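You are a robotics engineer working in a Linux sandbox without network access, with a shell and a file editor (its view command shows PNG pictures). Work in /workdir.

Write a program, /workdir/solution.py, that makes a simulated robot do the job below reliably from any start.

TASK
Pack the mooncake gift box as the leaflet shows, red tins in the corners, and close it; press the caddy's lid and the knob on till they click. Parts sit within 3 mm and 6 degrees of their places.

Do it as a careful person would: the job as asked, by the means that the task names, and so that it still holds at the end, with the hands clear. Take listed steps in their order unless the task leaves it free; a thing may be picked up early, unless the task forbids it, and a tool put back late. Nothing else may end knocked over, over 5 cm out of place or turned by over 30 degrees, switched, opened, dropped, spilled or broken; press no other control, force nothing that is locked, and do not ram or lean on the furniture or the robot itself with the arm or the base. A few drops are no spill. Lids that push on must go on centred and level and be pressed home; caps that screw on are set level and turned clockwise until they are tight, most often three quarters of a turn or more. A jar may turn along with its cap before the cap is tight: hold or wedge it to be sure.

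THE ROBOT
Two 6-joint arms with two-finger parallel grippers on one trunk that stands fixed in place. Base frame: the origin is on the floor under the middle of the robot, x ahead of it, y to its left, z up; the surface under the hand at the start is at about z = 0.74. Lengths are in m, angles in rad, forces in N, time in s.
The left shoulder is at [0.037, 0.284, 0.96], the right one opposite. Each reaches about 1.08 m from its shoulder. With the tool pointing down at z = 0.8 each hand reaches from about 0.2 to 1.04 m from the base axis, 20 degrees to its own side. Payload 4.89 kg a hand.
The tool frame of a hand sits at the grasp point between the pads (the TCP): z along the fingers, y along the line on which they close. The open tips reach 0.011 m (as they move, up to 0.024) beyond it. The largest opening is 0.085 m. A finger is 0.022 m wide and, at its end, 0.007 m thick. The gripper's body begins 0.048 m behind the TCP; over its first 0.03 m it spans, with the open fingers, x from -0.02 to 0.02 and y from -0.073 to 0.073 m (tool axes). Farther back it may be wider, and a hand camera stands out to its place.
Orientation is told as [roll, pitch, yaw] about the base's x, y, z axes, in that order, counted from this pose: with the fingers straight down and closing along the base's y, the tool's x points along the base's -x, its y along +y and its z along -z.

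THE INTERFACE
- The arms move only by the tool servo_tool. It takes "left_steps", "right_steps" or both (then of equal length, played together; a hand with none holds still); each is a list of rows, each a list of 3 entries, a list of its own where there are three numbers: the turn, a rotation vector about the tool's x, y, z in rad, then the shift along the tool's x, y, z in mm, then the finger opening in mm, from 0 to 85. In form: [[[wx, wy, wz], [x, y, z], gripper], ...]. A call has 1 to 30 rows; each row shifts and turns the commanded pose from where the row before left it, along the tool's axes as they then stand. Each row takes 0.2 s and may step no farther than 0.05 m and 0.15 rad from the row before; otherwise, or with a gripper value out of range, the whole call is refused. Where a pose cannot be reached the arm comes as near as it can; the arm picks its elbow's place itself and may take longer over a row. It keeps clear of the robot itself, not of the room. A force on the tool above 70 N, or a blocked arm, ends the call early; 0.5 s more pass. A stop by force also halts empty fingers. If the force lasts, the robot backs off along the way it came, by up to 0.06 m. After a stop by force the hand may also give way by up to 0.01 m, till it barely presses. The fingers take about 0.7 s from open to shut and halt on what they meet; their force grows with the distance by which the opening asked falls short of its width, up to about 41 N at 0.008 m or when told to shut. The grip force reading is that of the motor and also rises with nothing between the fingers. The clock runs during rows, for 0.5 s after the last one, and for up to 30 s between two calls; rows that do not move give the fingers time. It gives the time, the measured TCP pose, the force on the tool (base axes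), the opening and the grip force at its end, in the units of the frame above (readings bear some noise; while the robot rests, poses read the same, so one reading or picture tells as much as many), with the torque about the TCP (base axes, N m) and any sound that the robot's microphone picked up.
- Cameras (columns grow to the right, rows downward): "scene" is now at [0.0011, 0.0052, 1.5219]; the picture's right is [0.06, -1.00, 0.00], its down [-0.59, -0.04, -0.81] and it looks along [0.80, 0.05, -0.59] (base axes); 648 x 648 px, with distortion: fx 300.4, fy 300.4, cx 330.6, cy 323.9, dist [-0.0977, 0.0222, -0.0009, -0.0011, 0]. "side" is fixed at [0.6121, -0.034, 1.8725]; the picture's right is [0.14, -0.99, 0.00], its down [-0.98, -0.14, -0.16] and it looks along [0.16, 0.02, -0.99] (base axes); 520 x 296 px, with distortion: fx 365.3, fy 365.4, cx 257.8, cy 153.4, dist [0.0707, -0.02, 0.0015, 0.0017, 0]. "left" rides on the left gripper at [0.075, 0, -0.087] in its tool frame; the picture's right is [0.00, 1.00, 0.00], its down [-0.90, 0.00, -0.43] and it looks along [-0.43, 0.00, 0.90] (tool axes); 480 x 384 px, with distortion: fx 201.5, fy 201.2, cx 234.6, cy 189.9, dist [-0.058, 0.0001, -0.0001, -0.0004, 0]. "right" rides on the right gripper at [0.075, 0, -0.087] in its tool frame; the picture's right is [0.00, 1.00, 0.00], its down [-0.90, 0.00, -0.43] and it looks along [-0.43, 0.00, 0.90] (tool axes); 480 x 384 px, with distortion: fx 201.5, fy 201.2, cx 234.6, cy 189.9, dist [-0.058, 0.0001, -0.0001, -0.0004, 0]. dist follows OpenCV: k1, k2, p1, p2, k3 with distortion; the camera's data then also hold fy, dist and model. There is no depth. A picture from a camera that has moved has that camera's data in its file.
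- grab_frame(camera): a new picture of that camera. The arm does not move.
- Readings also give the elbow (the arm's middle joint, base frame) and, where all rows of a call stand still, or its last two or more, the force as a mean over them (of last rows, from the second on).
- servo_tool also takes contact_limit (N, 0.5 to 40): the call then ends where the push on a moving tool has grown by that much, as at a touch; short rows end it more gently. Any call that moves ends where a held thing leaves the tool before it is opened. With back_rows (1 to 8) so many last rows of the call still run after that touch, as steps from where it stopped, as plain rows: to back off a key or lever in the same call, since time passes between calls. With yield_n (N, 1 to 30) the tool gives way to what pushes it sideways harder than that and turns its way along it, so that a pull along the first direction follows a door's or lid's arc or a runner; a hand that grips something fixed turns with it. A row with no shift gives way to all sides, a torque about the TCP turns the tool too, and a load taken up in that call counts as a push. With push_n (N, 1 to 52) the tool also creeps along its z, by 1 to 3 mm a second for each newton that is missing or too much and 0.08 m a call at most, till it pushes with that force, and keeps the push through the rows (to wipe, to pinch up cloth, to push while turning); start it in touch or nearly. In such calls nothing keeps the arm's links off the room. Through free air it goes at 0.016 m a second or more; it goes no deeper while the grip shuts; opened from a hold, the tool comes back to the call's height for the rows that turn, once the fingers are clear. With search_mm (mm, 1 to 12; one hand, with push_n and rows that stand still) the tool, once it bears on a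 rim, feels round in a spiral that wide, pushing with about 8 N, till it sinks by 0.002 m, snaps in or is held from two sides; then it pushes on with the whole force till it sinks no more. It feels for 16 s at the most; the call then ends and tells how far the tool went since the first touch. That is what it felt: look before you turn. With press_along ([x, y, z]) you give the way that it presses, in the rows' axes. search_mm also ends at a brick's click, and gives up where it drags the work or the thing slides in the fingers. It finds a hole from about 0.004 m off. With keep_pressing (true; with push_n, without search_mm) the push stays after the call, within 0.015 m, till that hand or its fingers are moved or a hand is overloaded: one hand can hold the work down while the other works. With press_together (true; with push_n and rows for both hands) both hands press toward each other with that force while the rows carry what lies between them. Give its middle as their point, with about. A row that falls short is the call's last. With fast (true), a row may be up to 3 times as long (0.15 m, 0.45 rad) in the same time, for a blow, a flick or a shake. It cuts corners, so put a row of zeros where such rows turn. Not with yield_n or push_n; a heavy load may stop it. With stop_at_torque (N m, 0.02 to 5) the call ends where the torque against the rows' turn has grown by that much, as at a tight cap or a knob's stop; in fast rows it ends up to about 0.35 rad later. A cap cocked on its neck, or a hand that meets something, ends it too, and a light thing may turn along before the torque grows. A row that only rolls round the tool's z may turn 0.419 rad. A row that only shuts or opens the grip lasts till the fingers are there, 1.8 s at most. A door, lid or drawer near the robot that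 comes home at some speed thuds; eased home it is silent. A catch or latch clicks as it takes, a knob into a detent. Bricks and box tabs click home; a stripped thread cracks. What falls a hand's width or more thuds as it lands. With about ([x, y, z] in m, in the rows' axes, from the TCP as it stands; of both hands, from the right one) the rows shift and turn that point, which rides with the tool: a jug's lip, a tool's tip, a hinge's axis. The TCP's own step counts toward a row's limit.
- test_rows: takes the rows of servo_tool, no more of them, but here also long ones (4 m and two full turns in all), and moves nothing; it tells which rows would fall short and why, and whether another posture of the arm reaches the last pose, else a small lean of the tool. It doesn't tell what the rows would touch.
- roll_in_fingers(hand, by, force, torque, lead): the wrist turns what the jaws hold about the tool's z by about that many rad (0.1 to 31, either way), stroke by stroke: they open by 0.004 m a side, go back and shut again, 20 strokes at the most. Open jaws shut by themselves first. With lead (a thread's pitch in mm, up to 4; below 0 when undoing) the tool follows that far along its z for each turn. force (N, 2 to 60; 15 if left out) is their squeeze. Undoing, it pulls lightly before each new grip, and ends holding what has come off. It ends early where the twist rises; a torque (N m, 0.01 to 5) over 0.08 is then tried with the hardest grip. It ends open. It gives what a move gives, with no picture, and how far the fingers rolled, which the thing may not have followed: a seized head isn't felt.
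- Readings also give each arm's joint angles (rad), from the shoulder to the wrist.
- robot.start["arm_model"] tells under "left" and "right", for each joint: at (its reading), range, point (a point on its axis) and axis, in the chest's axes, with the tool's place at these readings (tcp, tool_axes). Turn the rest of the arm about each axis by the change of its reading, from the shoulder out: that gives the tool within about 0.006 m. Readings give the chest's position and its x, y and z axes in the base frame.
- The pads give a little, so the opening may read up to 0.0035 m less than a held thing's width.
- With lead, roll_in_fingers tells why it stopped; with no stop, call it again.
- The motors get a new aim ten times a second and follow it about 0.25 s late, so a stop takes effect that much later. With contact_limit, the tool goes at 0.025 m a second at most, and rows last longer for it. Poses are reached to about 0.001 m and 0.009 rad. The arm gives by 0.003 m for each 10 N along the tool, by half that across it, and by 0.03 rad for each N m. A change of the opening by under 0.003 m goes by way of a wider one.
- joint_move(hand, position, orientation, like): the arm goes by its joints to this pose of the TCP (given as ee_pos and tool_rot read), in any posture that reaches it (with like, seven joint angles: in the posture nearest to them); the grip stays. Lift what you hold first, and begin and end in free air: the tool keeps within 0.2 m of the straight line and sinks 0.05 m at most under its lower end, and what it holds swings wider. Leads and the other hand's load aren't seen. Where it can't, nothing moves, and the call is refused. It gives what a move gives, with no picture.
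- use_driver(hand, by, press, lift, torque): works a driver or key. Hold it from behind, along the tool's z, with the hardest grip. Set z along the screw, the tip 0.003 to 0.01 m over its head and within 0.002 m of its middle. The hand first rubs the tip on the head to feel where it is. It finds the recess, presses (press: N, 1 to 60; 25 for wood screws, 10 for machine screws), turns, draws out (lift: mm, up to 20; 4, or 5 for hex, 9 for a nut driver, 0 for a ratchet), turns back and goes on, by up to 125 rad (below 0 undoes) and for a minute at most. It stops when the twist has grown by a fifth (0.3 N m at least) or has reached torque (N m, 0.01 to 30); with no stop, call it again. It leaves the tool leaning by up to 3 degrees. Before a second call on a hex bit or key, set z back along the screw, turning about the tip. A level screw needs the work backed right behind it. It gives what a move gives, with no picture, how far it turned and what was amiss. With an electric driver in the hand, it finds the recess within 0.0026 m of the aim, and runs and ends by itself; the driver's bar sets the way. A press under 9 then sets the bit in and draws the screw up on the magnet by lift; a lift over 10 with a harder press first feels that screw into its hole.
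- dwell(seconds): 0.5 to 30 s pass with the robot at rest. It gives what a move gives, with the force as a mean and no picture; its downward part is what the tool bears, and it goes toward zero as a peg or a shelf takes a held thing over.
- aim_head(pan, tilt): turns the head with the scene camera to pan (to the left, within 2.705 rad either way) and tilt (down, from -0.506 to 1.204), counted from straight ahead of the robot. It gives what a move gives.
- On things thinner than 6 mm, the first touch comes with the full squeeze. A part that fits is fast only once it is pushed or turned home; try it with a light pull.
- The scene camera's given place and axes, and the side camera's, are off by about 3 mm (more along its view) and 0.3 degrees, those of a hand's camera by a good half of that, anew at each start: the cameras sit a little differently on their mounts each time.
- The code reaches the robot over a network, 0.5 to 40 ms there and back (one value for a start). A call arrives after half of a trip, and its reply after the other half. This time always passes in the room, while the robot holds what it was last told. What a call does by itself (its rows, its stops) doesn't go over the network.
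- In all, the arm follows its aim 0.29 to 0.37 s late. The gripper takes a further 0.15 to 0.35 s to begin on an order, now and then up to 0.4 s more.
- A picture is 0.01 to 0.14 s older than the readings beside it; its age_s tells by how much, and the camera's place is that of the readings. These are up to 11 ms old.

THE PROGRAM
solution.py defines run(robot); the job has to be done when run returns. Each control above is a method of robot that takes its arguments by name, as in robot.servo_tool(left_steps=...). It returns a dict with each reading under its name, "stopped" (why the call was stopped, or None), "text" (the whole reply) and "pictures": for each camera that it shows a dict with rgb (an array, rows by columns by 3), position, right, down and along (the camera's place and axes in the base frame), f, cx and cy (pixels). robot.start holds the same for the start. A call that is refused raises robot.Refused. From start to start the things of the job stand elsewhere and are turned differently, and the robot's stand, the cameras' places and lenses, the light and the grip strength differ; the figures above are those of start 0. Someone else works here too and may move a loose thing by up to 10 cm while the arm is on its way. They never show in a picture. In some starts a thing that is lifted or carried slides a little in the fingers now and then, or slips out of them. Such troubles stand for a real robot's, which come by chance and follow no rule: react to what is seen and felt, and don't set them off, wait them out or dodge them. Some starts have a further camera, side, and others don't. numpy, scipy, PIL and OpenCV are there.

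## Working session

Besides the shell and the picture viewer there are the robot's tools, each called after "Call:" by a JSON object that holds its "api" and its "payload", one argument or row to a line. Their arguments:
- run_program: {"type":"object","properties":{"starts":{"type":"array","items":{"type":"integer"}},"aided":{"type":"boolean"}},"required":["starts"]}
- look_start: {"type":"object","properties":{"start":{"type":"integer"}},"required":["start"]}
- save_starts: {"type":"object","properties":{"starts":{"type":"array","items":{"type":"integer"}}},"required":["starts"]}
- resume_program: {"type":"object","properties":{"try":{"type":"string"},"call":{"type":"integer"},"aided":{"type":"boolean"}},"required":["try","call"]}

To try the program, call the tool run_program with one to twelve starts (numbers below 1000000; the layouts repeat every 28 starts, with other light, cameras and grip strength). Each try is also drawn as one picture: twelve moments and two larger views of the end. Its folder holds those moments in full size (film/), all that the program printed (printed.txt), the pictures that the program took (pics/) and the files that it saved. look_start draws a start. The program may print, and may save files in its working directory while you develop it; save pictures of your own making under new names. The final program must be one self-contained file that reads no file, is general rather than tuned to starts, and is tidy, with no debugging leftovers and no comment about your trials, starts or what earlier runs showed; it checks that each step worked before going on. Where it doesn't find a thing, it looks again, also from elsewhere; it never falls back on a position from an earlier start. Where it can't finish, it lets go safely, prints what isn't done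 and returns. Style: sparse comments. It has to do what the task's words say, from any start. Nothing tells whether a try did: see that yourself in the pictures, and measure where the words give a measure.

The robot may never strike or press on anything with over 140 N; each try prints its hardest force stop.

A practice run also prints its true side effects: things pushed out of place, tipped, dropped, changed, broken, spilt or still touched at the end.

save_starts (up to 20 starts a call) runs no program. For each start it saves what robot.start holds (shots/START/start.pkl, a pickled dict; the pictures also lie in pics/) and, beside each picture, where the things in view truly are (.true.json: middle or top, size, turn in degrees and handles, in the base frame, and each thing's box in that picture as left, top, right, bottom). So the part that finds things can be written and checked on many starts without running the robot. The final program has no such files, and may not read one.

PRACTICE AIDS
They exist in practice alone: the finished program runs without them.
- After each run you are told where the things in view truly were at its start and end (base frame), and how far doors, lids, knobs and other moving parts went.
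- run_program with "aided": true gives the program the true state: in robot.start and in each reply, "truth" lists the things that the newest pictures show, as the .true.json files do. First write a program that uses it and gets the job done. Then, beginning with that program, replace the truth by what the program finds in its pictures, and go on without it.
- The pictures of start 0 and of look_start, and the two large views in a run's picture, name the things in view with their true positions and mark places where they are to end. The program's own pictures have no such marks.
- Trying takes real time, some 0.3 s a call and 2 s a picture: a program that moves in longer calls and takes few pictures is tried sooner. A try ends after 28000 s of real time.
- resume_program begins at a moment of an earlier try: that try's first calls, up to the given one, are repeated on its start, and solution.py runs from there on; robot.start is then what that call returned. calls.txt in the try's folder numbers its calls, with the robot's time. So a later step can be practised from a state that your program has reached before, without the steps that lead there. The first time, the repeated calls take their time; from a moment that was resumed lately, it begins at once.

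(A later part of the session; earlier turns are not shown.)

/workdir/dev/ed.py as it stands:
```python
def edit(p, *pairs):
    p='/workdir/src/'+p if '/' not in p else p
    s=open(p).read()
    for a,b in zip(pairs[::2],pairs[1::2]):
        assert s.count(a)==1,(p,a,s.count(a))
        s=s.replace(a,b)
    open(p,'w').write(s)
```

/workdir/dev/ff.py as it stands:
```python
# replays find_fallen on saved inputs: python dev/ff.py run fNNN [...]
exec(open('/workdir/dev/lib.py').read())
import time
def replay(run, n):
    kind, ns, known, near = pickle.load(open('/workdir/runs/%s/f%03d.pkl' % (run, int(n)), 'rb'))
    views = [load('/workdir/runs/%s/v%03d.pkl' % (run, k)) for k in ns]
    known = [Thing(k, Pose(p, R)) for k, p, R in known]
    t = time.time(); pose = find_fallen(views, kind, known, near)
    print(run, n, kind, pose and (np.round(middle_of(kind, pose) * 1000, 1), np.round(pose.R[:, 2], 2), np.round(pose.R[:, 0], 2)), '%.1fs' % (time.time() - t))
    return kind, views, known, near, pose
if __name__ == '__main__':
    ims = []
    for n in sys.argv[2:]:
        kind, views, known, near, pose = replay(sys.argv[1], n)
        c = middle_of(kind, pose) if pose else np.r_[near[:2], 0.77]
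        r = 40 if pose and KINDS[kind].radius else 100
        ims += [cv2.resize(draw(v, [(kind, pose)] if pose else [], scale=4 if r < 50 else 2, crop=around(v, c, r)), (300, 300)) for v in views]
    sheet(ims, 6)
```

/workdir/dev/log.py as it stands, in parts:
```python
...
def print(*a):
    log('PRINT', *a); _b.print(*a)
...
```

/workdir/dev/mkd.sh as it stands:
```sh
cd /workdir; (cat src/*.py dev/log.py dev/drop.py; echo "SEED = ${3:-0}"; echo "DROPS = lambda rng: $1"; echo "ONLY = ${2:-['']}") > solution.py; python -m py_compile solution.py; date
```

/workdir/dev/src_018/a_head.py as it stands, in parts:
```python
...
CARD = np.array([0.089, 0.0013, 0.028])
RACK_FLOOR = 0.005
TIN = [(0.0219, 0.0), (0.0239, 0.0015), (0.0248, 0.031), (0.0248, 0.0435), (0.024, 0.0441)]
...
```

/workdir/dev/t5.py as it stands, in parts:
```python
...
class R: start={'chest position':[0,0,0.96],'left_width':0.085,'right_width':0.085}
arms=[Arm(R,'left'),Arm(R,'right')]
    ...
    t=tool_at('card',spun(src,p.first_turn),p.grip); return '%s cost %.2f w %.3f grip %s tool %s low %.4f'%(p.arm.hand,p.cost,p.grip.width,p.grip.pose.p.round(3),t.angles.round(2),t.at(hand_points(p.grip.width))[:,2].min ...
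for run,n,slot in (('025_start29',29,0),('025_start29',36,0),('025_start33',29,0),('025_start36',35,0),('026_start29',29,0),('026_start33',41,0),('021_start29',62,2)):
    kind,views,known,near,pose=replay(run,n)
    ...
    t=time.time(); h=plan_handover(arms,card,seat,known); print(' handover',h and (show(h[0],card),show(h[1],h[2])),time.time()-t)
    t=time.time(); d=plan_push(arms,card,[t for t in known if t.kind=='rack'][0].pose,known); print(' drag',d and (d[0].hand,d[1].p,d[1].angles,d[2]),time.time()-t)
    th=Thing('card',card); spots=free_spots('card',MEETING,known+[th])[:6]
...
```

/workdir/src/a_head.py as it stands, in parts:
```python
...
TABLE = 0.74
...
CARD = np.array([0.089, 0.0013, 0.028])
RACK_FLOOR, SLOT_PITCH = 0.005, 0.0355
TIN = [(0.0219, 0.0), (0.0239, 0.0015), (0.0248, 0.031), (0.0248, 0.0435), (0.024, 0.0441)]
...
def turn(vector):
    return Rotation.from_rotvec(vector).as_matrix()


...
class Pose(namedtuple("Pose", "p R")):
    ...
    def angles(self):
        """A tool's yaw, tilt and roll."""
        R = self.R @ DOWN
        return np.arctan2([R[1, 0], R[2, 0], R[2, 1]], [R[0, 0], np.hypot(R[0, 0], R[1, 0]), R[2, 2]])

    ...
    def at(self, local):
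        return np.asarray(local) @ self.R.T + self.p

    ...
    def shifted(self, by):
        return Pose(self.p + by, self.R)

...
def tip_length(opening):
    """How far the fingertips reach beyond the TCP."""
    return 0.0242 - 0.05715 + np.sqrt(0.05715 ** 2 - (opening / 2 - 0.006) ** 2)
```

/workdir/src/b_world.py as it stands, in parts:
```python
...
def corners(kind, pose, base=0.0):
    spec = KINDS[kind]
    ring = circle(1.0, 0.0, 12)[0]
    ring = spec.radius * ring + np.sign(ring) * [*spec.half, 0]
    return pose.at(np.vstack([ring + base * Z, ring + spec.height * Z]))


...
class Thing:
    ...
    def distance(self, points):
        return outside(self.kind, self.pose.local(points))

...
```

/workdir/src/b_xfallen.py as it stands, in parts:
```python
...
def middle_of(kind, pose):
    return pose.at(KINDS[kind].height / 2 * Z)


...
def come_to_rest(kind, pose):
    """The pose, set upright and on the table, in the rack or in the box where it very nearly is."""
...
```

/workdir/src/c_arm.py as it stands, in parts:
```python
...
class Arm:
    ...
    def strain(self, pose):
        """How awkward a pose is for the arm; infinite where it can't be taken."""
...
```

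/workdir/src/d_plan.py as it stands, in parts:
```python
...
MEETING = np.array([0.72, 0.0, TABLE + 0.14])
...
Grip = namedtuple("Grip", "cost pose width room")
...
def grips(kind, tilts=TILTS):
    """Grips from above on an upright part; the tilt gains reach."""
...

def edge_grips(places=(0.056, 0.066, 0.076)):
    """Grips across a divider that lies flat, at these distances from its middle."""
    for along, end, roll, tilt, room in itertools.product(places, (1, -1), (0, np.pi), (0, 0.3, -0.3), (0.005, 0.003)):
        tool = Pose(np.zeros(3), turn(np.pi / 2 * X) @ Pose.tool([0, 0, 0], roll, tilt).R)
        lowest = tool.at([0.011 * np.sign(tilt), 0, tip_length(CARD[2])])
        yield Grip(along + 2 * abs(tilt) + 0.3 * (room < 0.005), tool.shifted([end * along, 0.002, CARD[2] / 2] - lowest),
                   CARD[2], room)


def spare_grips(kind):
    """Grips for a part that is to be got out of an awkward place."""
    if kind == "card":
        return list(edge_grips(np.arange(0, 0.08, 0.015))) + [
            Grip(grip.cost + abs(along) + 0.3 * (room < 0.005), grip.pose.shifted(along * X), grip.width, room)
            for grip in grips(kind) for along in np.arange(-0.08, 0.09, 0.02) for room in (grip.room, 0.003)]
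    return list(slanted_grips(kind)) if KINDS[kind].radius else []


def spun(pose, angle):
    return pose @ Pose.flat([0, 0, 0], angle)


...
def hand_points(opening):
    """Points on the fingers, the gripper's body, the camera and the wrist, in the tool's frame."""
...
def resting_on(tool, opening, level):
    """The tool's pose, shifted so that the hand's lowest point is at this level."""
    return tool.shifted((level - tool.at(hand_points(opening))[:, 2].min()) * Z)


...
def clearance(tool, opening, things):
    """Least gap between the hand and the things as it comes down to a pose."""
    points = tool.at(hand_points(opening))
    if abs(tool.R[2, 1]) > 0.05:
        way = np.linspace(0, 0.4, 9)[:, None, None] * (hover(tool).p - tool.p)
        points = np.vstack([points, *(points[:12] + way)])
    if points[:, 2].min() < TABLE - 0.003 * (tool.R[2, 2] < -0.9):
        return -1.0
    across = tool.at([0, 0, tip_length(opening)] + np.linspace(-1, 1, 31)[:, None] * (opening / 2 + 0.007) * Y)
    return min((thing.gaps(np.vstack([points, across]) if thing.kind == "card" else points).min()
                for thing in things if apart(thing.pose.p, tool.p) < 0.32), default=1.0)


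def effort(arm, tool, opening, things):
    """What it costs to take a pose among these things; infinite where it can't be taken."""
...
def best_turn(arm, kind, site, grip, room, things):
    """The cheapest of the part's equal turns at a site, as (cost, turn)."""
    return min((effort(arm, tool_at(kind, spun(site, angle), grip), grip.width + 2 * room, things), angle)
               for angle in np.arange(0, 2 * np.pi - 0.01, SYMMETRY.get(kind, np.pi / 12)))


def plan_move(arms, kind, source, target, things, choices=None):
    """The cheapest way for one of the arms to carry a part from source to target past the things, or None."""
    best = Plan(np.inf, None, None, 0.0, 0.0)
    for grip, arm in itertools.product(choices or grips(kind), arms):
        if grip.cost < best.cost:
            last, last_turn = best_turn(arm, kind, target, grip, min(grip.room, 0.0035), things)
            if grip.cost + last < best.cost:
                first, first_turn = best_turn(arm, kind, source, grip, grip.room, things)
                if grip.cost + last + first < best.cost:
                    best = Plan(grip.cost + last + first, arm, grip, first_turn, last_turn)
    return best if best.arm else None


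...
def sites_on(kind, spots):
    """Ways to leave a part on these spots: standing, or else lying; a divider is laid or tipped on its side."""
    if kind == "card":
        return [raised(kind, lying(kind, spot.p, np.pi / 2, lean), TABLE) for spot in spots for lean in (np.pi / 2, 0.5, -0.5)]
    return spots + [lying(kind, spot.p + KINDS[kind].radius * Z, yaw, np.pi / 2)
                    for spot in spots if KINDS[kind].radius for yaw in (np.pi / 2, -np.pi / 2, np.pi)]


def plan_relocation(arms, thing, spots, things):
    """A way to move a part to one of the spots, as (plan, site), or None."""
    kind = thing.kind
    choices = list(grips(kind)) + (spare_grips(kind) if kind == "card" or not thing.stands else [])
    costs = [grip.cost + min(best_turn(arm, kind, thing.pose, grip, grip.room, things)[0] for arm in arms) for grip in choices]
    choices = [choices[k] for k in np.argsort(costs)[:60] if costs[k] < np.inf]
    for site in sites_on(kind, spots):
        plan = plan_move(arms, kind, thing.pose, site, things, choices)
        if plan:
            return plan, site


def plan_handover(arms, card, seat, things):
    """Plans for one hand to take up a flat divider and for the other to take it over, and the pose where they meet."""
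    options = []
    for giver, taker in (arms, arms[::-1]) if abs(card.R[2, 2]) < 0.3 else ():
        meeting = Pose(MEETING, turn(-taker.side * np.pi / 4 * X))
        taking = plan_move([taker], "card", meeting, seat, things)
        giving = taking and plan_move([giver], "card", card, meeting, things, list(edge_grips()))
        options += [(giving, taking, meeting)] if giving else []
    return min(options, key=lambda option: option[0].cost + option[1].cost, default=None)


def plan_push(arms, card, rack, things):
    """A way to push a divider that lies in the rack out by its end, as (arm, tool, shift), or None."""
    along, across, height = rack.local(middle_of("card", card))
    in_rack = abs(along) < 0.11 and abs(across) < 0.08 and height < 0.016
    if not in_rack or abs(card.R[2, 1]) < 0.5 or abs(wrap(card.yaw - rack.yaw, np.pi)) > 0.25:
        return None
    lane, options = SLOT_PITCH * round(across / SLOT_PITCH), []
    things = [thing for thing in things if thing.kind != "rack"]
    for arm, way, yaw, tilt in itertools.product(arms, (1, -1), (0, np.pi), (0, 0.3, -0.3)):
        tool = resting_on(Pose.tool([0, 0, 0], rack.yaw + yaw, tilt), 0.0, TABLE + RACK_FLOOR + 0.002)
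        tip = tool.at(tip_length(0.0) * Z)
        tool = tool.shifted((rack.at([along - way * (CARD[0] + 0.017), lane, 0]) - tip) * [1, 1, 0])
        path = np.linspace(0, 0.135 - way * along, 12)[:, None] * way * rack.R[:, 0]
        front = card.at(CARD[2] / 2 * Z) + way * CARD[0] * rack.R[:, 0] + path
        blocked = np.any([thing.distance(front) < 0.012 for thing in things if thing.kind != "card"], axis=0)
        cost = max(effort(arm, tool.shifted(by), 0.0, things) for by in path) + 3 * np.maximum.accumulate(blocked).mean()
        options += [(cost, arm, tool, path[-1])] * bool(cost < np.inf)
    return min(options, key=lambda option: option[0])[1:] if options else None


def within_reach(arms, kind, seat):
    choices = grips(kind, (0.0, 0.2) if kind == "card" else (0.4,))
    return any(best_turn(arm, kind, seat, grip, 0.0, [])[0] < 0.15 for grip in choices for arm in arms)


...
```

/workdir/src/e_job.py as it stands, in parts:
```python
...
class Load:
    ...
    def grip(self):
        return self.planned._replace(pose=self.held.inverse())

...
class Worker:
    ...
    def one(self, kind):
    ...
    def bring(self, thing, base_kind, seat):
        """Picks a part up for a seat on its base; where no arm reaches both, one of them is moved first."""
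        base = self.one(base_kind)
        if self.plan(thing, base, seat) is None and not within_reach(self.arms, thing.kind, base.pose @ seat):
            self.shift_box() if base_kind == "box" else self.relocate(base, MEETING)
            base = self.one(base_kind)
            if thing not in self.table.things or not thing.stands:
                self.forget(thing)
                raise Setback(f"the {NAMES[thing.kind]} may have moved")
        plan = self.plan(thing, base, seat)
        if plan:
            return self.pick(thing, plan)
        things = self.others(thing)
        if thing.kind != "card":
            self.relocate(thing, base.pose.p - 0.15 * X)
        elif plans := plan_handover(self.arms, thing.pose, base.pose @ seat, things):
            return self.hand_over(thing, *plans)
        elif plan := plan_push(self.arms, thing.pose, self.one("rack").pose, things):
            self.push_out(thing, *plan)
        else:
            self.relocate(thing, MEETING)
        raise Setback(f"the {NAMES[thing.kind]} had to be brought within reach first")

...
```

View /workdir/pics/m.png

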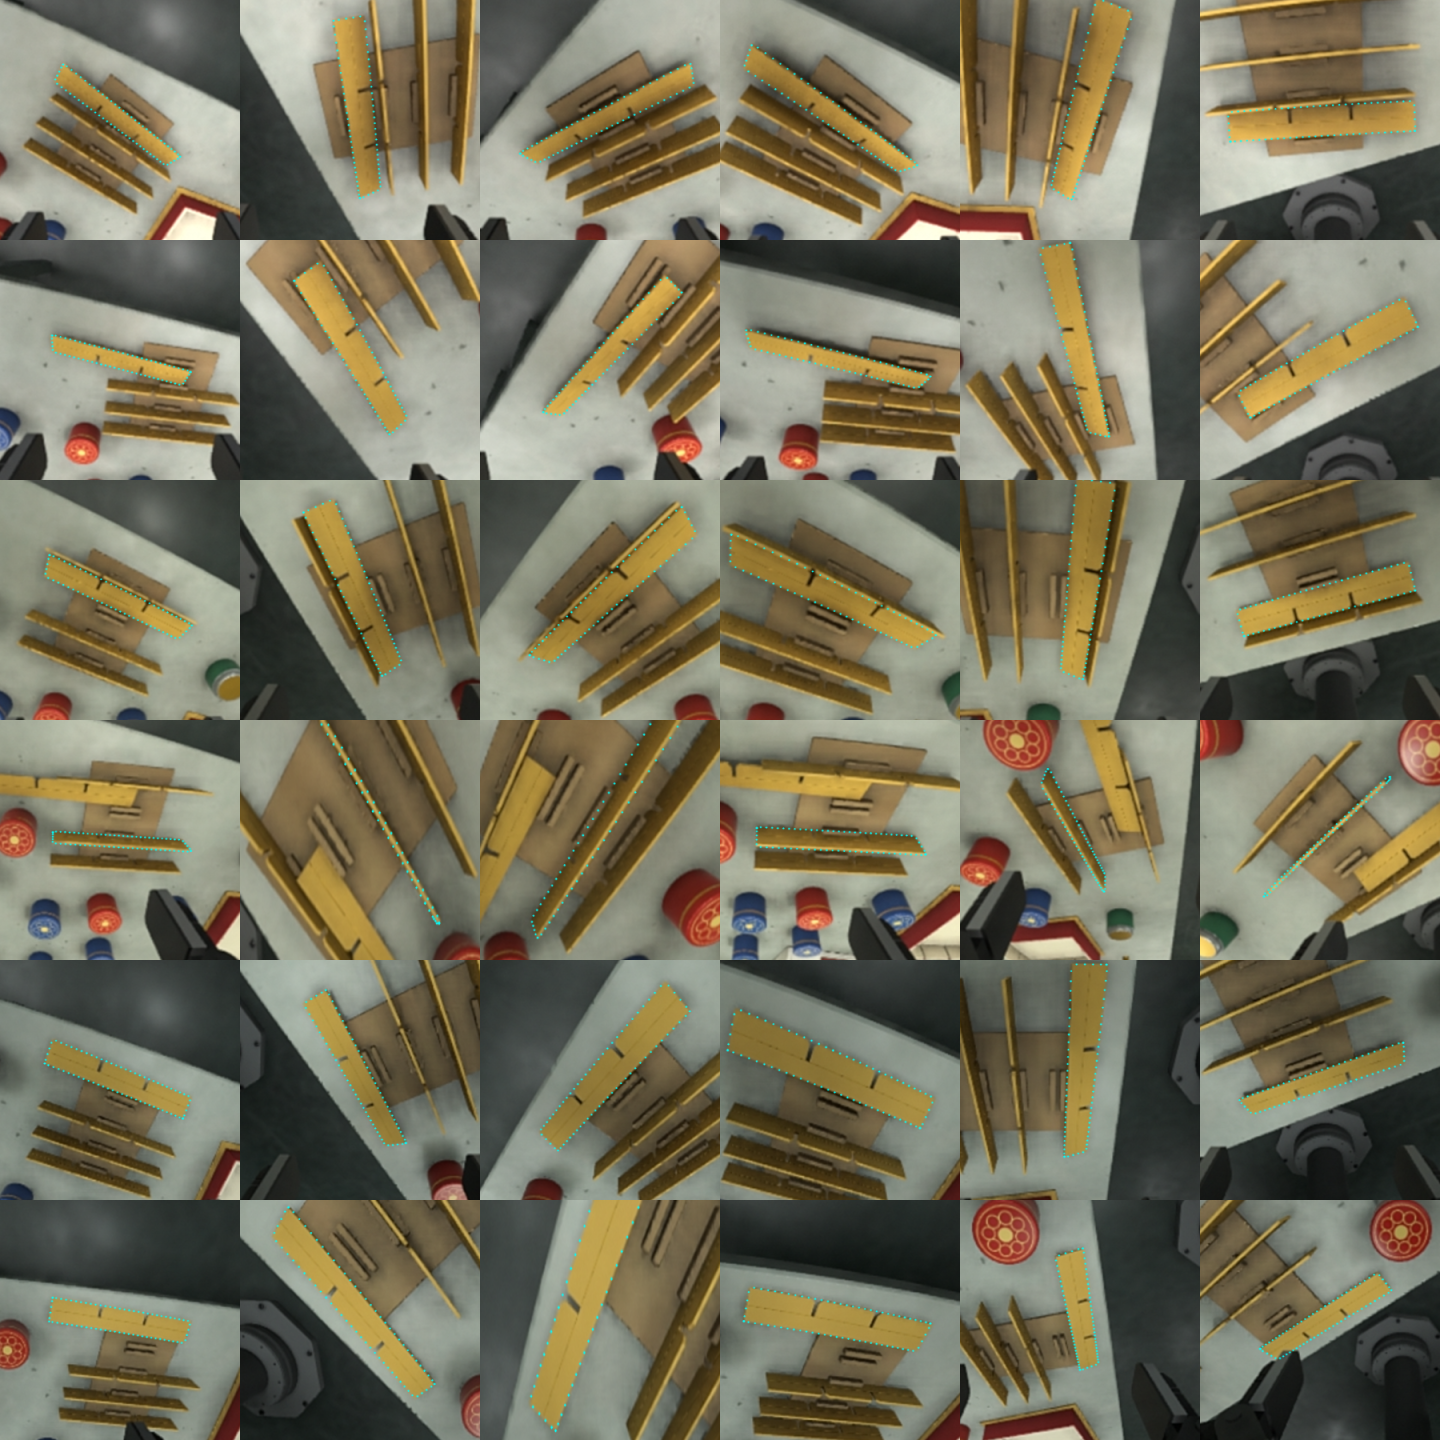

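```bash
cd /workdir && python - <<'E'
exec(open('/workdir/dev/ed.py').read())
s=open('/workdir/src/d_plan.py').read()
a,b=s.index('def plan_push'),s.index('def within_reach')
s=s[:a]+'''def plan_push(arms, card, things):
    """A way to push a lying divider's end out past its neighbours in the rack, as (arm, tool, shift), or None."""
    middle, options = middle_of("card", card), []
    beside = [thing.pose for thing in things if thing.kind == "card" and thing.stands and thing.distance(middle) < 0.04]
    if not beside or abs(card.R[2, 1]) < 0.5 or middle[2] > TABLE + 0.02 or abs(card.R[:, 0] @ beside[0].R[:, 0]) < 0.96:
        return None
    things = [thing for thing in things if thing.kind != "rack"]
    for arm, sign, yaw, tilt, aside in itertools.product(arms, (1, -1), (0, np.pi), (0, 0.3, -0.3), (0, 0.005, -0.005)):
        way, tool = sign * beside[0].R[:, 0], Pose.tool([0, 0, 0], beside[0].yaw + yaw, tilt)
        start = middle - (CARD[0] + 0.017) * way + aside * beside[0].R[:, 1] - tool.at(tip_length(0.0) * Z)
        tool = resting_on(tool.shifted(start), 0.0, TABLE + RACK_FLOOR + 0.002)
        length = 0.062 - (middle - beside[0].p) @ way
        path = np.linspace(0, length, 6)[:, None] * way
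        front = middle + CARD[0] * way + path
        blocked = sum(np.mean(thing.distance(front) < 0.012) for thing in things if thing.kind != "card")
        cost = max(effort(arm, tool.shifted(by), 0.0, things) for by in path) + 3 * blocked + 10 * abs(aside)
        options += [(cost, arm, tool, path[-1])] * bool(cost < np.inf and length > 0.02)
    return min(options, key=lambda option: option[0])[1:] if options else None


'''+s[b:]
a,b=s.index('def edge_grips'),s.index('def spare_grips')
s=s[:a]+'''def edge_grips(card, places=(0.056, 0.066, 0.076)):
    """Grips across a lying divider at these distances from its middle; the fingers are askew on a slanted one."""
    slant = min(np.arcsin(min(abs(card.R[2, 2]), 1)), 0.55)
    skews = (0.0,) if slant < 0.12 else slant * np.array([0, 0.5, -0.5, 1, -1])
    for along, end, yaw, tilt, skew, room in itertools.product(places, (1, -1), (0, np.pi), (0, 0.3, -0.3), skews, (0.005, 0.003)):
        down = turn((np.pi / 2 + skew) * X)
        tool, width = Pose(np.zeros(3), down @ Pose.tool([0, 0, 0], yaw, tilt).R), CARD[2] * np.cos(skew)
        lowest = tool.at([0.011 * np.sign(tilt), 0, tip_length(width)])
        tips = [end * along, 0, CARD[2] / 2] - (0.002 + CARD[2] / 2 * abs(np.sin(skew))) * down[:, 2]
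        yield Grip(along + 2 * abs(tilt) + abs(skew) + 0.3 * (room < 0.005), tool.shifted(tips - lowest), width, room)


'''+s[b:]
open('/workdir/src/d_plan.py','w').write(s)
edit('d_plan.py',
'''def spare_grips(kind):
''','''def spare_grips(kind, pose):
''',
'edge_grips(np.arange(0, 0.08, 0.015))','edge_grips(pose, np.arange(0, 0.08, 0.015))',
'(spare_grips(kind) if','(spare_grips(kind, thing.pose) if',
'list(edge_grips())','list(edge_grips(card))',
' if abs(card.R[2, 2]) < 0.3 else ():',':',
'0.003 * (tool.R[2, 2] < -0.9):','0.003 * (tool.R[2, 2] < -0.9 and abs(tool.R[2, 1]) < 0.15):')
edit('a_head.py', 'RACK_FLOOR, SLOT_PITCH = 0.005, 0.0355', 'RACK_FLOOR = 0.005')
edit('e_job.py', 'self.one("rack").pose, things)', 'things)')
edit('/workdir/dev/t5.py', "plan_push(arms,card,[t for t in known if t.kind=='rack'][0].pose,known)", "plan_push(arms,card,known)",
 "('025_start36',35,0),('026_start29',29,0),('026_start33',41,0),('021_start29',62,2)", "('025_start36',35,0),('026_start29',29,0),('026_start33',41,0),('027_start29',29,0),('027_start29',35,0),('027_start33',29,0),('027_start37',29,0),('027_start37',35,0)")
E
python dev/t5.py | cut -c1-200
```

```text
025_start29 29 card (array([ 685. , -128.7,  751.5]), array([ 0.88, -0.21,  0.43]), array([-0.25, -0.97,  0.02])) 5.4s
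 handover ('left cost 1.19 w 0.025 grip [-0.066 -0.014  0.021] tool [ 1.32 -0.02 -0.  ] low 0.7418', 'right cost 0.56 w 0.002 grip [0.    0.    0.036] tool [0.   0.   0.79] low 0.8832') 1.961736202239
 drag ('right', array([ 0.7053, -0.0245,  0.7709]), array([1.3314, 0.    , 0.    ]), array([-0.0227, -0.093 , -0.    ])) 0.8889274597167969
 reloc None 2.6967999935150146
025_start29 36 card (array([ 687.4, -129.5,  751.7]), array([ 0.88, -0.24,  0.42]), array([ 0.28,  0.96, -0.05])) 5.0s
 handover ('left cost 1.01 w 0.025 grip [-0.066 -0.014  0.021] tool [ 1.28 -0.05 -0.  ] low 0.7399', 'right cost 0.56 w 0.002 grip [0.    0.    0.036] tool [0.   0.   0.79] low 0.8832') 1.557166099548
 drag ('right', array([ 0.7076, -0.0253,  0.7709]), array([1.3314, 0.    , 0.    ]), array([-0.0227, -0.0929, -0.    ])) 0.8810834884643555
 reloc None 2.5599312782287598
025_start33 29 card (array([ 710.4, -107.8,  751.4]), array([ 0.89, -0.01,  0.45]), array([-0.01, -1.  ,  0.  ])) 5.6s
 handover ('right cost 1.07 w 0.025 grip [-0.076 -0.014  0.021] tool [-1.59  0.    0.  ] low 0.7428', 'left cost 0.56 w 0.002 grip [0.    0.    0.036] tool [ 0.    0.   -0.79] low 0.8832') 2.009318113
 drag ('right', array([ 0.7077, -0.0018,  0.7709]), array([1.5486, 0.    , 0.    ]), array([-0.002 , -0.0912, -0.    ])) 1.1142027378082275
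 reloc None 2.4747469425201416
025_start36 35 card (array([ 706.8, -236.2,  754.8]), array([-1.  , -0.09,  0.05]), array([-0.09,  0.98, -0.15])) 7.1s
 handover ('left cost 0.84 w 0.028 grip [ 0.056 -0.022  0.014] tool [-1.48  0.15 -0.05] low 0.7419', 'right cost 0.80 w 0.002 grip [-0.003  0.     0.038] tool [-0.14  0.14  0.8 ] low 0.8832') 0.358648
 drag ('right', array([ 0.7106, -0.1303,  0.7709]), array([1.535, 0.   , 0.   ]), array([-0.0031, -0.0859, -0.    ])) 0.6696939468383789
 reloc ('right cost 0.40 w 0.028 grip [ 0.06  -0.022  0.014] tool [-1.48  0.15 -0.05] low 0.7413', array([0.666, 0.08 , 0.741]), 1.5707963267948963) 0.6033854484558105
026_start29 29 card (array([ 719. , -144.4,  751.7]), array([ 0.85, -0.21,  0.48]), array([-0.24, -0.97,  0.  ])) 5.6s
 handover ('left cost 1.17 w 0.025 grip [-0.076 -0.013  0.021] tool [ 1.32 -0.   -0.  ] low 0.7426', 'right cost 0.56 w 0.002 grip [0.    0.    0.036] tool [0.   0.   0.79] low 0.8832') 1.754515171051
 drag ('right', array([ 0.6896, -0.2463,  0.7709]), array([1.3367, 0.    , 0.    ]), array([0.0083, 0.0349, 0.    ])) 0.8424193859100342
 reloc None 2.2479066848754883
026_start33 41 card (array([ 713. , -107. ,  753.2]), array([ 1.  , -0.03,  0.06]), array([-0.04, -0.99,  0.13])) 5.7s
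 handover ('right cost 0.91 w 0.028 grip [-0.076 -0.022  0.014] tool [-1.61  0.13  0.06] low 0.7390', 'left cost 0.56 w 0.002 grip [0.    0.    0.036] tool [ 0.    0.   -0.79] low 0.8832') 0.604717731
 drag ('right', array([ 0.7101, -0.0009,  0.7709]), array([1.5503, 0.    , 0.    ]), array([-0.0019, -0.092 , -0.    ])) 0.8409426212310791
 reloc ('right cost 0.38 w 0.028 grip [-0.075 -0.022  0.014] tool [ 1.53 -0.13 -0.06] low 0.7391', array([0.646, 0.16 , 0.741]), 1.5707963267948963) 0.7350490093231201
027_start29 29 card (array([ 668.8, -168.2,  751.7]), array([ 0.85, -0.23, -0.46]), array([-0.26, -0.97,  0.  ])) 4.5s
 handover None 1.801637887954712
 drag ('right', array([ 0.6937, -0.0651,  0.7709]), array([1.3336, 0.    , 0.    ]), array([-0.0126, -0.052 , -0.    ])) 0.9692857265472412
 reloc None 2.481847047805786
027_start29 35 card (array([ 663. , -288.9,  750.1]), array([ 0.9 ,  0.  , -0.44]), array([-0.02, -1.  , -0.05])) 5.9s
 handover None 1.981919765472412
 drag None 0.8011074066162109
 reloc None 1.9152214527130127
027_start33 29 card (array([ 668.9, -134.2,  751.7]), array([-0.88,  0.02,  0.47]), array([0.02, 1.  , 0.  ])) 4.8s
 handover None 2.4936180114746094
 drag ('left', array([ 0.6767, -0.0284,  0.7709]), array([-1.5972,  0.    ,  0.    ]), array([-0.0017, -0.0637, -0.    ])) 0.6499319076538086
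 reloc None 1.836259126663208
027_start37 29 card (array([ 641. , -222.9,  746.2]), array([-0.92,  0.07, -0.4 ]), array([ 0.07,  1.  , -0.  ])) 5.4s
 handover None 1.889143705368042
 drag None 0.0003070831298828125
 reloc None 1.5804557800292969
027_start37 35 card (array([ 632.9, -257. ,  744.2]), array([-0.97,  0.05, -0.25]), array([-0.05, -1.  , -0.01])) 5.8s
 handover ('right cost 0.96 w 0.028 grip [-0.056 -0.02   0.011] tool [ 1.52  0.01 -0.13] low 0.7374', 'left cost 0.57 w 0.002 grip [0.    0.    0.036] tool [ 0.    0.   -0.79] low 0.8832') 1.717915296
 drag None 0.0002918243408203125
 reloc None 2.005525588989258
```

```bash
cd /workdir && cat > dev/t9.py <<'E'
exec(open('/workdir/dev/t5.py').read().split("for run,n,slot")[0])
for run,n in (('027_start29',35),('027_start37',29)):
    kind,views,known,near,pose=replay(run,n)
    card=come_to_rest('card',pose); print(corners('card',card)[:,2].min())
    out=[]
    for g in edge_grips(card):
        for a in (0,np.pi):
            t=spun(card,a)@g.pose
            if t.R[2,2]<-0.97 and g.room>0.004 and g.pose.p[0]*0==0:
                pts=t.at(hand_points(g.width+0.01))
                out.append((g.cost,t.angles.round(2),g.pose.p.round(3),round(pts[:,2].min(),4),round(clearance(t,g.width+0.01,known),4),[round(arm.strain(t),2) for arm in arms]))
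    for o in sorted(out,key=lambda o:o[0])[:40:2]: print(o)
E
python dev/t9.py | cut -c1-200 | sed 's/np.float64//g; s/array//g'
```

```text
027_start29 35 card (([ 663. , -288.9,  750.1]), ([ 0.9 ,  0.  , -0.44]), ([-0.02, -1.  , -0.05])) 5.8s
0.738618111667149
((0.28198596575650164), ([-1.59, -0.05, -0.23]), ([ 0.056, -0.018,  0.01 ]), (0.7371), -1.0, [inf, (0.1)])
((0.28198596575650164), ([-1.59, -0.05, -0.23]), ([-0.056, -0.018,  0.01 ]), (0.7423), (-0.0008), [inf, (0.11)])
((0.2919859657565016), ([-1.59, -0.05, -0.23]), ([ 0.066, -0.018,  0.01 ]), (0.7366), -1.0, [inf, (0.1)])
((0.2919859657565016), ([-1.59, -0.05, -0.23]), ([-0.066, -0.018,  0.01 ]), (0.7428), (-0.0013), [inf, (0.11)])
((0.3019859657565016), ([-1.59, -0.05, -0.23]), ([ 0.076, -0.018,  0.01 ]), (0.7361), -1.0, [inf, (0.1)])
((0.3019859657565016), ([-1.59, -0.05, -0.23]), ([-0.076, -0.018,  0.01 ]), (0.7433), (-0.0084), [inf, (0.12)])
((0.5079719315130032), ([-1.59, -0.05, -0.  ]), ([ 0.056, -0.014,  0.007]), (0.7396), (0.0706), [inf, (0.1)])
((0.5079719315130032), ([-1.59, -0.05, -0.  ]), ([-0.056, -0.014,  0.007]), (0.7449), (-0.001), [(0.05), (0.11)])
((0.5179719315130032), ([-1.59, -0.05, -0.  ]), ([ 0.066, -0.014,  0.007]), (0.7392), (0.0726), [inf, (0.1)])
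((0.5179719315130032), ([-1.59, -0.05, -0.  ]), ([-0.066, -0.014,  0.007]), (0.7454), (-0.0006), [(0.05), (0.11)])
((0.5279719315130033), ([-1.59, -0.05, -0.  ]), ([ 0.076, -0.014,  0.007]), (0.7387), (0.0756), [inf, (0.1)])
((0.5279719315130033), ([-1.59, -0.05, -0.  ]), ([-0.076, -0.014,  0.007]), (0.7458), (-0.008), [(0.05), (0.12)])
027_start37 29 card (([ 641. , -222.9,  746.2]), ([-0.92,  0.07, -0.4 ]), ([ 0.07,  1.  , -0.  ])) 5.4s
0.7393692815660486
((0.25995141964857543), ([ 1.5, -0. , -0.2]), ([ 0.056, -0.018,  0.01 ]), (0.7371), -1.0, [(0.14), (0.07)])
((0.25995141964857543), ([ 1.5, -0. , -0.2]), ([-0.056, -0.018,  0.01 ]), (0.7372), -1.0, [(0.14), (0.08)])
((0.2699514196485754), ([ 1.5, -0. , -0.2]), ([ 0.066, -0.018,  0.01 ]), (0.7371), -1.0, [(0.14), (0.06)])
((0.2699514196485754), ([ 1.5, -0. , -0.2]), ([-0.066, -0.018,  0.01 ]), (0.7372), -1.0, [(0.14), (0.08)])
((0.2799514196485754), ([ 1.5, -0. , -0.2]), ([ 0.076, -0.018,  0.01 ]), (0.7371), -1.0, [(0.14), (0.06)])
((0.2799514196485754), ([ 1.5, -0. , -0.2]), ([-0.076, -0.018,  0.01 ]), (0.7372), -1.0, [(0.14), (0.08)])
((0.4639028392971508), ([ 1.5, -0. , -0. ]), ([ 0.056, -0.015,  0.008]), (0.7394), (-0.0036), [(0.14), (0.07)])
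((0.4639028392971508), ([ 1.5, -0. , -0. ]), ([-0.056, -0.015,  0.008]), (0.7395), (0.0035), [(0.18), (0.08)])
((0.4739028392971508), ([ 1.5, -0. , -0. ]), ([ 0.066, -0.015,  0.008]), (0.7394), (0.0064), [(0.14), (0.06)])
((0.4739028392971508), ([ 1.5, -0. , -0. ]), ([-0.066, -0.015,  0.008]), (0.7395), (0.0135), [(0.24), (0.08)])
((0.48390283929715083), ([ 1.5, -0. , -0. ]), ([ 0.076, -0.015,  0.008]), (0.7394), (0.0164), [(0.14), (0.06)])
((0.48390283929715083), ([ 1.5, -0. , -0. ]), ([-0.076, -0.015,  0.008]), (0.7395), (0.0235), [inf, (0.08)])
```

```bash
cd /workdir && python - <<'E'
exec(open('/workdir/dev/ed.py').read())
edit('d_plan.py',
'''    options = []
    for giver, taker in (arms, arms[::-1]):
        meeting = Pose(MEETING, turn(-taker.side * np.pi / 4 * X))
        taking = plan_move([taker], "card", meeting, seat, things)
        giving = taking and plan_move([giver], "card", card, meeting, things, list(edge_grips(card)))
''','''    options, choices = [], usable(arms, "card", card, edge_grips(card), things)
    for (giver, taker), roll in itertools.product((arms, arms[::-1]), (0.8, 1.03)):
        meeting = Pose(MEETING, turn(-taker.side * roll * X))
        taking = plan_move([taker], "card", meeting, seat, things, list(grips("card")))
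        giving = taking and plan_move([giver], "card", card, meeting, things, choices)
''',
'''    choices = list(grips(kind)) + (spare_grips(kind, thing.pose) if kind == "card" or not thing.stands else [])
    costs = [grip.cost + min(best_turn(arm, kind, thing.pose, grip, grip.room, things)[0] for arm in arms) for grip in choices]
    choices = [choices[k] for k in np.argsort(costs)[:60] if costs[k] < np.inf]
''','''    spares = spare_grips(kind, thing.pose) if kind == "card" or not thing.stands else []
    choices = usable(arms, kind, thing.pose, [*grips(kind), *spares], things)
''',
'''def plan_move(''','''def usable(arms, kind, pose, choices, things):
    """The best of those grips that an arm can take on a part."""
    choices = list(choices)
    costs = [grip.cost + min(best_turn(arm, kind, pose, grip, grip.room, things)[0] for arm in arms) for grip in choices]
    return [choices[k] for k in np.argsort(costs)[:60] if costs[k] < np.inf]


def plan_move(''',
'itertools.product(choices or grips(kind), arms)','itertools.product(grips(kind) if choices is None else choices, arms)',
', things, list(grips("card")))', ', things)',
'''for lean in (np.pi / 2, 0.5, -0.5)]''','''for lean in (np.pi / 2, 1.15, 2.0, 0.5, -0.5)]''')
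E
python dev/t5.py | cut -c1-260 | grep -v drag
```

```text
025_start29 29 card (array([ 685. , -128.7,  751.5]), array([ 0.88, -0.21,  0.43]), array([-0.25, -0.97,  0.02])) 5.9s
 handover ('left cost 1.18 w 0.025 grip [-0.066 -0.014  0.021] tool [ 1.32 -0.02 -0.  ] low 0.7418', 'right cost 0.57 w 0.002 grip [0.    0.    0.036] tool [0.  0.  0.8] low 0.8830') 1.534170389175415
 reloc ('left cost 1.01 w 0.025 grip [-0.06  -0.014  0.021] tool [-1.82  0.02  0.  ] low 0.7419', array([0.687, 0.18 , 0.741]), 1.1500000000000001) 2.321453094482422
025_start29 36 card (array([ 687.4, -129.5,  751.7]), array([ 0.88, -0.24,  0.42]), array([ 0.28,  0.96, -0.05])) 5.7s
 handover ('left cost 1.00 w 0.025 grip [-0.066 -0.014  0.021] tool [ 1.28 -0.05 -0.  ] low 0.7399', 'right cost 0.57 w 0.002 grip [0.    0.    0.036] tool [0.  0.  0.8] low 0.8830') 1.230013132095337
 reloc ('left cost 0.91 w 0.025 grip [-0.06  -0.014  0.021] tool [-1.86  0.05  0.  ] low 0.7402', array([0.687, 0.18 , 0.741]), 1.1500000000000001) 2.324084758758545
025_start33 29 card (array([ 710.4, -107.8,  751.4]), array([ 0.89, -0.01,  0.45]), array([-0.01, -1.  ,  0.  ])) 5.7s
 handover ('right cost 1.07 w 0.025 grip [-0.076 -0.014  0.021] tool [-1.59  0.    0.  ] low 0.7428', 'left cost 0.57 w 0.002 grip [0.    0.    0.036] tool [ 0.   0.  -0.8] low 0.8830') 1.3345489501953125
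 reloc ('left cost 0.92 w 0.025 grip [-0.075 -0.014  0.021] tool [-1.59  0.    0.  ] low 0.7428', array([0.647, 0.16 , 0.741]), 1.1500000000000001) 2.255800724029541
025_start36 35 card (array([ 706.8, -236.2,  754.8]), array([-1.  , -0.09,  0.05]), array([-0.09,  0.98, -0.15])) 5.0s
 handover ('left cost 0.67 w 0.028 grip [ 0.056 -0.022  0.014] tool [-1.48  0.15 -0.05] low 0.7419', 'right cost 0.97 w 0.002 grip [-0.003  0.     0.038] tool [-0.17  0.1   1.04] low 0.8593') 0.6229395866394043
 reloc ('right cost 0.40 w 0.028 grip [ 0.06  -0.022  0.014] tool [-1.48  0.15 -0.05] low 0.7413', array([0.666, 0.08 , 0.741]), 1.5707963267948963) 0.6153373718261719
026_start29 29 card (array([ 719. , -144.4,  751.7]), array([ 0.85, -0.21,  0.48]), array([-0.24, -0.97,  0.  ])) 5.2s
 handover ('left cost 1.17 w 0.025 grip [-0.076 -0.013  0.021] tool [ 1.32 -0.   -0.  ] low 0.7426', 'right cost 0.57 w 0.002 grip [0.    0.    0.036] tool [0.  0.  0.8] low 0.8830') 1.3670222759246826
 reloc None 2.384956121444702
026_start33 41 card (array([ 713. , -107. ,  753.2]), array([ 1.  , -0.03,  0.06]), array([-0.04, -0.99,  0.13])) 5.3s
 handover ('right cost 0.90 w 0.028 grip [-0.076 -0.022  0.014] tool [-1.61  0.13  0.06] low 0.7390', 'left cost 0.57 w 0.002 grip [0.    0.    0.036] tool [ 0.   0.  -0.8] low 0.8830') 0.5871608257293701
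 reloc ('right cost 0.38 w 0.028 grip [-0.075 -0.022  0.014] tool [ 1.53 -0.13 -0.06] low 0.7391', array([0.646, 0.16 , 0.741]), 1.5707963267948963) 0.5544781684875488
027_start29 29 card (array([ 668.8, -168.2,  751.7]), array([ 0.85, -0.23, -0.46]), array([-0.26, -0.97,  0.  ])) 4.0s
 handover None 1.0289604663848877
 reloc None 1.7374446392059326
027_start29 35 card (array([ 663. , -288.9,  750.1]), array([ 0.9 ,  0.  , -0.44]), array([-0.02, -1.  , -0.05])) 5.3s
 handover ('right cost 1.29 w 0.025 grip [ 0.056 -0.014  0.007] tool [-1.59 -0.05 -0.  ] low 0.7388', 'left cost 0.73 w 0.002 grip [0.    0.    0.036] tool [ 0.    0.   -1.03] low 0.8609') 0.7239701747894287
 reloc ('right cost 0.59 w 0.025 grip [ 0.    -0.014  0.007] tool [1.55 0.05 0.  ] low 0.7414', array([0.687, 0.18 , 0.753]), 2.0) 0.917020320892334
027_start33 29 card (array([ 668.9, -134.2,  751.7]), array([-0.88,  0.02,  0.47]), array([0.02, 1.  , 0.  ])) 4.9s
 handover None 1.1478142738342285
 reloc None 1.658355474472046
027_start37 29 card (array([ 641. , -222.9,  746.2]), array([-0.92,  0.07, -0.4 ]), array([ 0.07,  1.  , -0.  ])) 6.9s
 handover ('left cost 1.19 w 0.026 grip [ 0.076 -0.015  0.008] tool [-1.64  0.    0.  ] low 0.7386', 'right cost 0.73 w 0.002 grip [0.    0.    0.036] tool [0.   0.   1.03] low 0.8609') 1.21120285987854
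 reloc ('left cost 1.32 w 0.026 grip [-0.078 -0.017  0.007] tool [-1.64  0.3   0.  ] low 0.7387', array([0.887, 0.12 , 0.753]), 2.0) 1.4304354190826416
027_start37 35 card (array([ 632.9, -257. ,  744.2]), array([-0.97,  0.05, -0.25]), array([-0.05, -1.  , -0.01])) 5.5s
 handover ('right cost 0.78 w 0.028 grip [-0.056 -0.02   0.011] tool [ 1.52  0.01 -0.13] low 0.7374', 'left cost 0.74 w 0.002 grip [0.    0.    0.036] tool [ 0.    0.   -1.03] low 0.8609') 1.2151358127593994
 reloc None 2.333066701889038
```

```bash
cd /workdir && sh dev/mkd.sh "{'divider 1': 0.01, 'divider 2': 0.01, 'divider 3': 0.01}" "['divider']" 3
```

```text
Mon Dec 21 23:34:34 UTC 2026
```

Call:
{"api": "run_program", "payload": {
  "starts": [29,33,37]
}}

```text
start 29: the program ran to its end; ended at 604 s after 286 calls; force stops 0; side effects: none; picture: runs/028_start29/film.png
truly, at the start (base frame, m): 
truly, at the end (base frame, m): 
Setback: the divider slipped out of the fingers.
Setback: the fingers missed the divider.
Setback: the divider slipped out of the fingers.
Setback: the divider slipped out of the fingers.
The box is packed and closed.

start 33: the program ran to its end; ended at 860 s after 396 calls; force stops 0; side effects: none; picture: runs/028_start33/film.png
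truly, at the start (base frame, m): 
truly, at the end (base frame, m): 
Setback: the divider slipped out of the fingers.
Setback: the fingers missed the divider.
Setback: the fingers missed the divider.
Setback: the fingers missed the divider.
Setback: the fingers missed the divider.
Setback: the fingers missed the divider.
Setback: the divider slipped out of the fingers.
Setback: the fingers missed the divider.
Setback: the divider slipped out of the fingers.
The box is packed and closed.

start 37: the program ran to its end; ended at 495 s after 251 calls; force stops 0; side effects: none; picture: runs/028_start37/film.png
truly, at the start (base frame, m): 
truly, at the end (base frame, m): mooncake box base middle [0.762, 0.046, 0.758], turned 97.0 degrees; slotted card divider middle [0.758, 0.075, 0.761], turned 7.0 degrees; slotted card divider middle [0.765, 0.017, 0.761], turned -173.0 degrees; slotted card divider middle [0.791, 0.049, 0.761], turned 97.0 degrees; slotted card divider middle [0.733, 0.043, 0.761], turned -83.0 degrees; lotus mooncake tin middle [0.916, -0.136, 0.762], turned 17.0 degrees; lotus mooncake tin middle [0.669, -0.392, 0.762], turned 159.0 degrees; lotus mooncake tin middle [0.93, -0.026, 0.762], turned -20.0 degrees; lotus mooncake tin middle [0.944, -0.291, 0.762], turned 67.0 degrees; bean mooncake tin middle [0.863, -0.214, 0.762], turned 78.0 degrees; bean mooncake tin middle [0.931, -0.467, 0.762], turned 31.0 degrees; bean mooncake tin middle [1.048, -0.214, 0.762], turned -73.0 degrees; bean mooncake tin middle [0.858, -0.323, 0.762], turned -115.0 degrees; tea caddy middle [0.696, 0.221, 0.76], turned -98.0 degrees; mooncake box lid middle [0.869, 0.337, 0.771], turned -83.0 degrees; tea caddy lid middle [0.7, 0.358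, 0.746], turned 96.0 degrees
Setback: the divider slipped out of the fingers.
Setback: the divider slipped out of the fingers.
Setback: the divider slipped out of the fingers.
The box is packed and closed.
```

```bash
cd /workdir; for s in 29 33 37; do echo == $s; awk '$1>=118' runs/028_start$s/log.txt | cut -c1-150 | grep -E "DROP|FALLEN|DO |feel 12|PRINT|GONE|NEW|pick|grip 1[0-9]|grip 20|!!|inhand.* w 2[0-9]" | grep -v "grip 18.0" | sed 's/near \[[^]]*\]//' ; done
```

```text
== 29
 132.2   DROP card [687.7, -170.7, 820.0]
 134.3 PRINT Setback: the divider slipped out of the fingers.
 156.2   FALLEN v029 card  ('at', [703.6, -180.7, 751.4], 'axis', [0.87, -0.21, -0.45])
 156.2   DO hand_over
 156.2  pick card left tilt 0.1 cost 2.30 grip [79.5, -15.9, 6.1] 25.0
 179.4 PRINT Setback: the fingers missed the divider.
 207.9   FALLEN v036 card  ('at', [703.4, -180.6, 751.8], 'axis', [0.87, -0.21, -0.45])
 207.9   DO hand_over
 207.9  pick card right tilt -0.1 cost 2.32 grip [79.5, -15.8, 6.0] 25.0
 235.2    grip 17.0 -> 26.4 29.2
 238.2    inhand v038 card d [-0.1, -0.1, 0.2] rot [0.0, -3.1, -1.5] sup 0.71 seen 0.43 w 26.4
 268.5   DO level_divider
 303.5  pick card left tilt 0.0 cost 0.09 grip [0.0, 0.0, 36.5] 2.0
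 327.2   DROP card [652.7, -151.5, 819.2]
 329.3 PRINT Setback: the divider slipped out of the fingers.
 356.9   FALLEN v050 card  ('at', [672.3, -155.1, 751.6], 'axis', [0.87, -0.21, -0.45])
 356.9   DO hand_over
 356.9  pick card right tilt 0.0 cost 1.09 grip [76.0, -17.9, 9.7] 27.2
 380.7    grip 19.2 -> 27.9 33.3
 383.7    inhand v052 card d [0.9, 0.5, -1.0] rot [0.0, -13.2, -6.7] sup 0.94 seen 0.47 w 27.9
 416.8   DO level_divider
 448.4  pick card left tilt 0.0 cost 0.13 grip [0.0, 0.0, 36.5] 2.0
 467.8   DROP card [729.0, -158.4, 818.9]
 469.7 PRINT Setback: the divider slipped out of the fingers.
 497.7   FALLEN v063 card  ('at', [732.0, -152.9, 760.2], 'axis', [-0.0, 0.0, -1.0])
 497.7  pick card left tilt 0.0 cost 0.13 grip [0.0, 0.0, 36.5] 2.0
 556.7  pick card right tilt 0.0 cost 0.12 grip [0.0, 0.0, 36.5] 2.0
 604.4 PRINT The box is packed and closed.
== 33
 137.5   DROP card [682.6, -134.8, 820.1]
 139.6 PRINT Setback: the divider slipped out of the fingers.
 167.4   FALLEN v029 card  ('at', [704.4, -130.8, 751.5], 'axis', [0.89, -0.05, -0.45])
 167.4   DO hand_over
 167.4  pick card right tilt 0.1 cost 2.59 grip [-79.5, -15.9, 6.1] 25.1
 190.6 PRINT Setback: the fingers missed the divider.
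 216.0   FALLEN v036 card  ('at', [704.3, -131.0, 751.5], 'axis', [0.89, -0.05, -0.45])
 216.0   DO hand_over
 216.0  pick card left tilt -0.1 cost 2.62 grip [-79.5, -15.9, 6.1] 25.0
 238.2 PRINT Setback: the fingers missed the divider.
 265.8   FALLEN v043 card  ('at', [704.3, -130.7, 751.6], 'axis', [0.89, -0.05, -0.45])
 265.8   DO hand_over
 265.8  pick card right tilt 0.1 cost 3.59 grip [-79.5, -15.9, 6.1] 25.1
 287.4 PRINT Setback: the fingers missed the divider.
 312.8   FALLEN v050 card  ('at', [704.2, -131.2, 751.6], 'axis', [0.9, -0.05, -0.44])
 312.8   DO hand_over
 312.8  pick card left tilt -0.1 cost 3.60 grip [-79.5, -16.0, 6.2] 25.2
 335.4 PRINT Setback: the fingers missed the divider.
 363.0   FALLEN v057 card  ('at', [704.2, -131.1, 751.7], 'axis', [0.9, -0.05, -0.44])
 363.0   DO hand_over
 363.0  pick card right tilt 0.1 cost 4.59 grip [-79.5, -16.1, 6.2] 25.2
 384.8 PRINT Setback: the fingers missed the divider.
 410.2   FALLEN v064 card  ('at', [704.3, -131.2, 751.4], 'axis', [0.9, -0.05, -0.43])
 410.2   DO hand_over
 410.2  pick card left tilt -0.1 cost 4.60 grip [-79.5, -16.3, 6.3] 25.3
 434.8    grip 17.3 -> 26.5 27.5
 437.8    inhand v066 card d [-2.2, -0.1, 0.3] rot [-0.0, 0.4, 0.2] sup 0.63 seen 0.42 w 26.5
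 471.1   DO level_divider
 507.9  pick card left tilt 0.0 cost 0.07 grip [0.0, 0.0, 36.5] 2.0
 533.7   DROP card [644.9, -134.9, 818.4]
 535.8 PRINT Setback: the divider slipped out of the fingers.
 563.4   FALLEN v078 card  ('at', [624.4, -133.9, 744.1], 'axis', [-0.96, 0.01, -0.27])
 563.4   DO hand_over
 563.4  pick card right tilt 0.0 cost 0.79 grip [66.0, -19.5, 11.3] 27.7
 584.5    grip 19.7 -> 20.2 6.7
 588.1 PRINT Setback: the fingers missed the divider.
 612.0   FALLEN v085 card  ('at', [622.1, -134.0, 743.8], 'axis', [-0.96, 0.01, -0.27])
 612.0   DO hand_over
 612.0  pick card right tilt 0.0 cost 0.82 grip [-76.0, -19.6, 11.3] 27.7
 629.5    grip 19.7 -> 28.0 33.1
 632.5    inhand v087 card d [0.0, 0.0, -0.0] rot [-0.0, -0.0, 0.0] sup 0.00 seen 0.00 w 28.0
 664.8   DO level_divider
 702.5  pick card left tilt 0.0 cost 0.12 grip [0.0, 0.0, 36.5] 2.0
 725.2   DROP card [720.5, -151.7, 817.8]
 727.3 PRINT Setback: the divider slipped out of the fingers.
 755.2   FALLEN v098 card  ('at', [720.3, -151.9, 767.8], 'axis', [-0.0, 0.0, -1.0])
 755.2  pick card left tilt 0.0 cost 0.12 grip [0.0, 0.0, 36.5] 2.0
 786.3   DO level_divider
 817.4  pick card left tilt 0.0 cost 0.17 grip [0.0, 0.0, 36.5] 2.0
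 860.1 PRINT The box is packed and closed.
== 37
 127.6   DROP card [703.1, -225.1, 818.9]
 129.4 PRINT Setback: the divider slipped out of the fingers.
 151.0   FALLEN v029 card  ('at', [703.2, -225.3, 769.0], 'axis', [-0.0, 0.0, 1.0])
 151.0  pick card right tilt 0.0 cost 0.10 grip [0.0, 0.0, 36.5] 2.0
 177.2   DO level_divider
 207.8  pick card left tilt 0.0 cost 0.08 grip [0.0, 0.0, 36.5] 2.0
 229.8   DROP card [668.3, -216.6, 819.3]
 231.8 PRINT Setback: the divider slipped out of the fingers.
 258.9   FALLEN v043 card  ('at', [669.2, -216.6, 768.7], 'axis', [-0.01, 0.0, 1.0])
 258.9  pick card left tilt 0.0 cost 0.09 grip [0.0, 0.0, 36.5] 2.0
 289.8   DO level_divider
 324.5  pick card right tilt 0.0 cost 0.14 grip [0.0, 0.0, 36.5] 2.0
 347.1   DROP card [740.5, -215.3, 820.2]
 349.1 PRINT Setback: the divider slipped out of the fingers.
 370.7   FALLEN v056 card  ('at', [721.1, -208.3, 751.7], 'axis', [0.89, -0.06, 0.46])
 370.7   DO hand_over
 370.7  pick card right tilt 0.0 cost 1.02 grip [56.0, -17.9, 9.7] 27.2
 388.1    grip 19.2 -> 27.8 39.2
 390.9    inhand v058 card d [1.0, 0.2, -0.4] rot [-0.0, -8.0, -4.1] sup 0.94 seen 0.46 w 27.8
 425.0   DO level_divider
 451.6  pick card right tilt 0.0 cost 0.14 grip [0.0, 0.0, 36.5] 2.0
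 494.9 PRINT The box is packed and closed.
```

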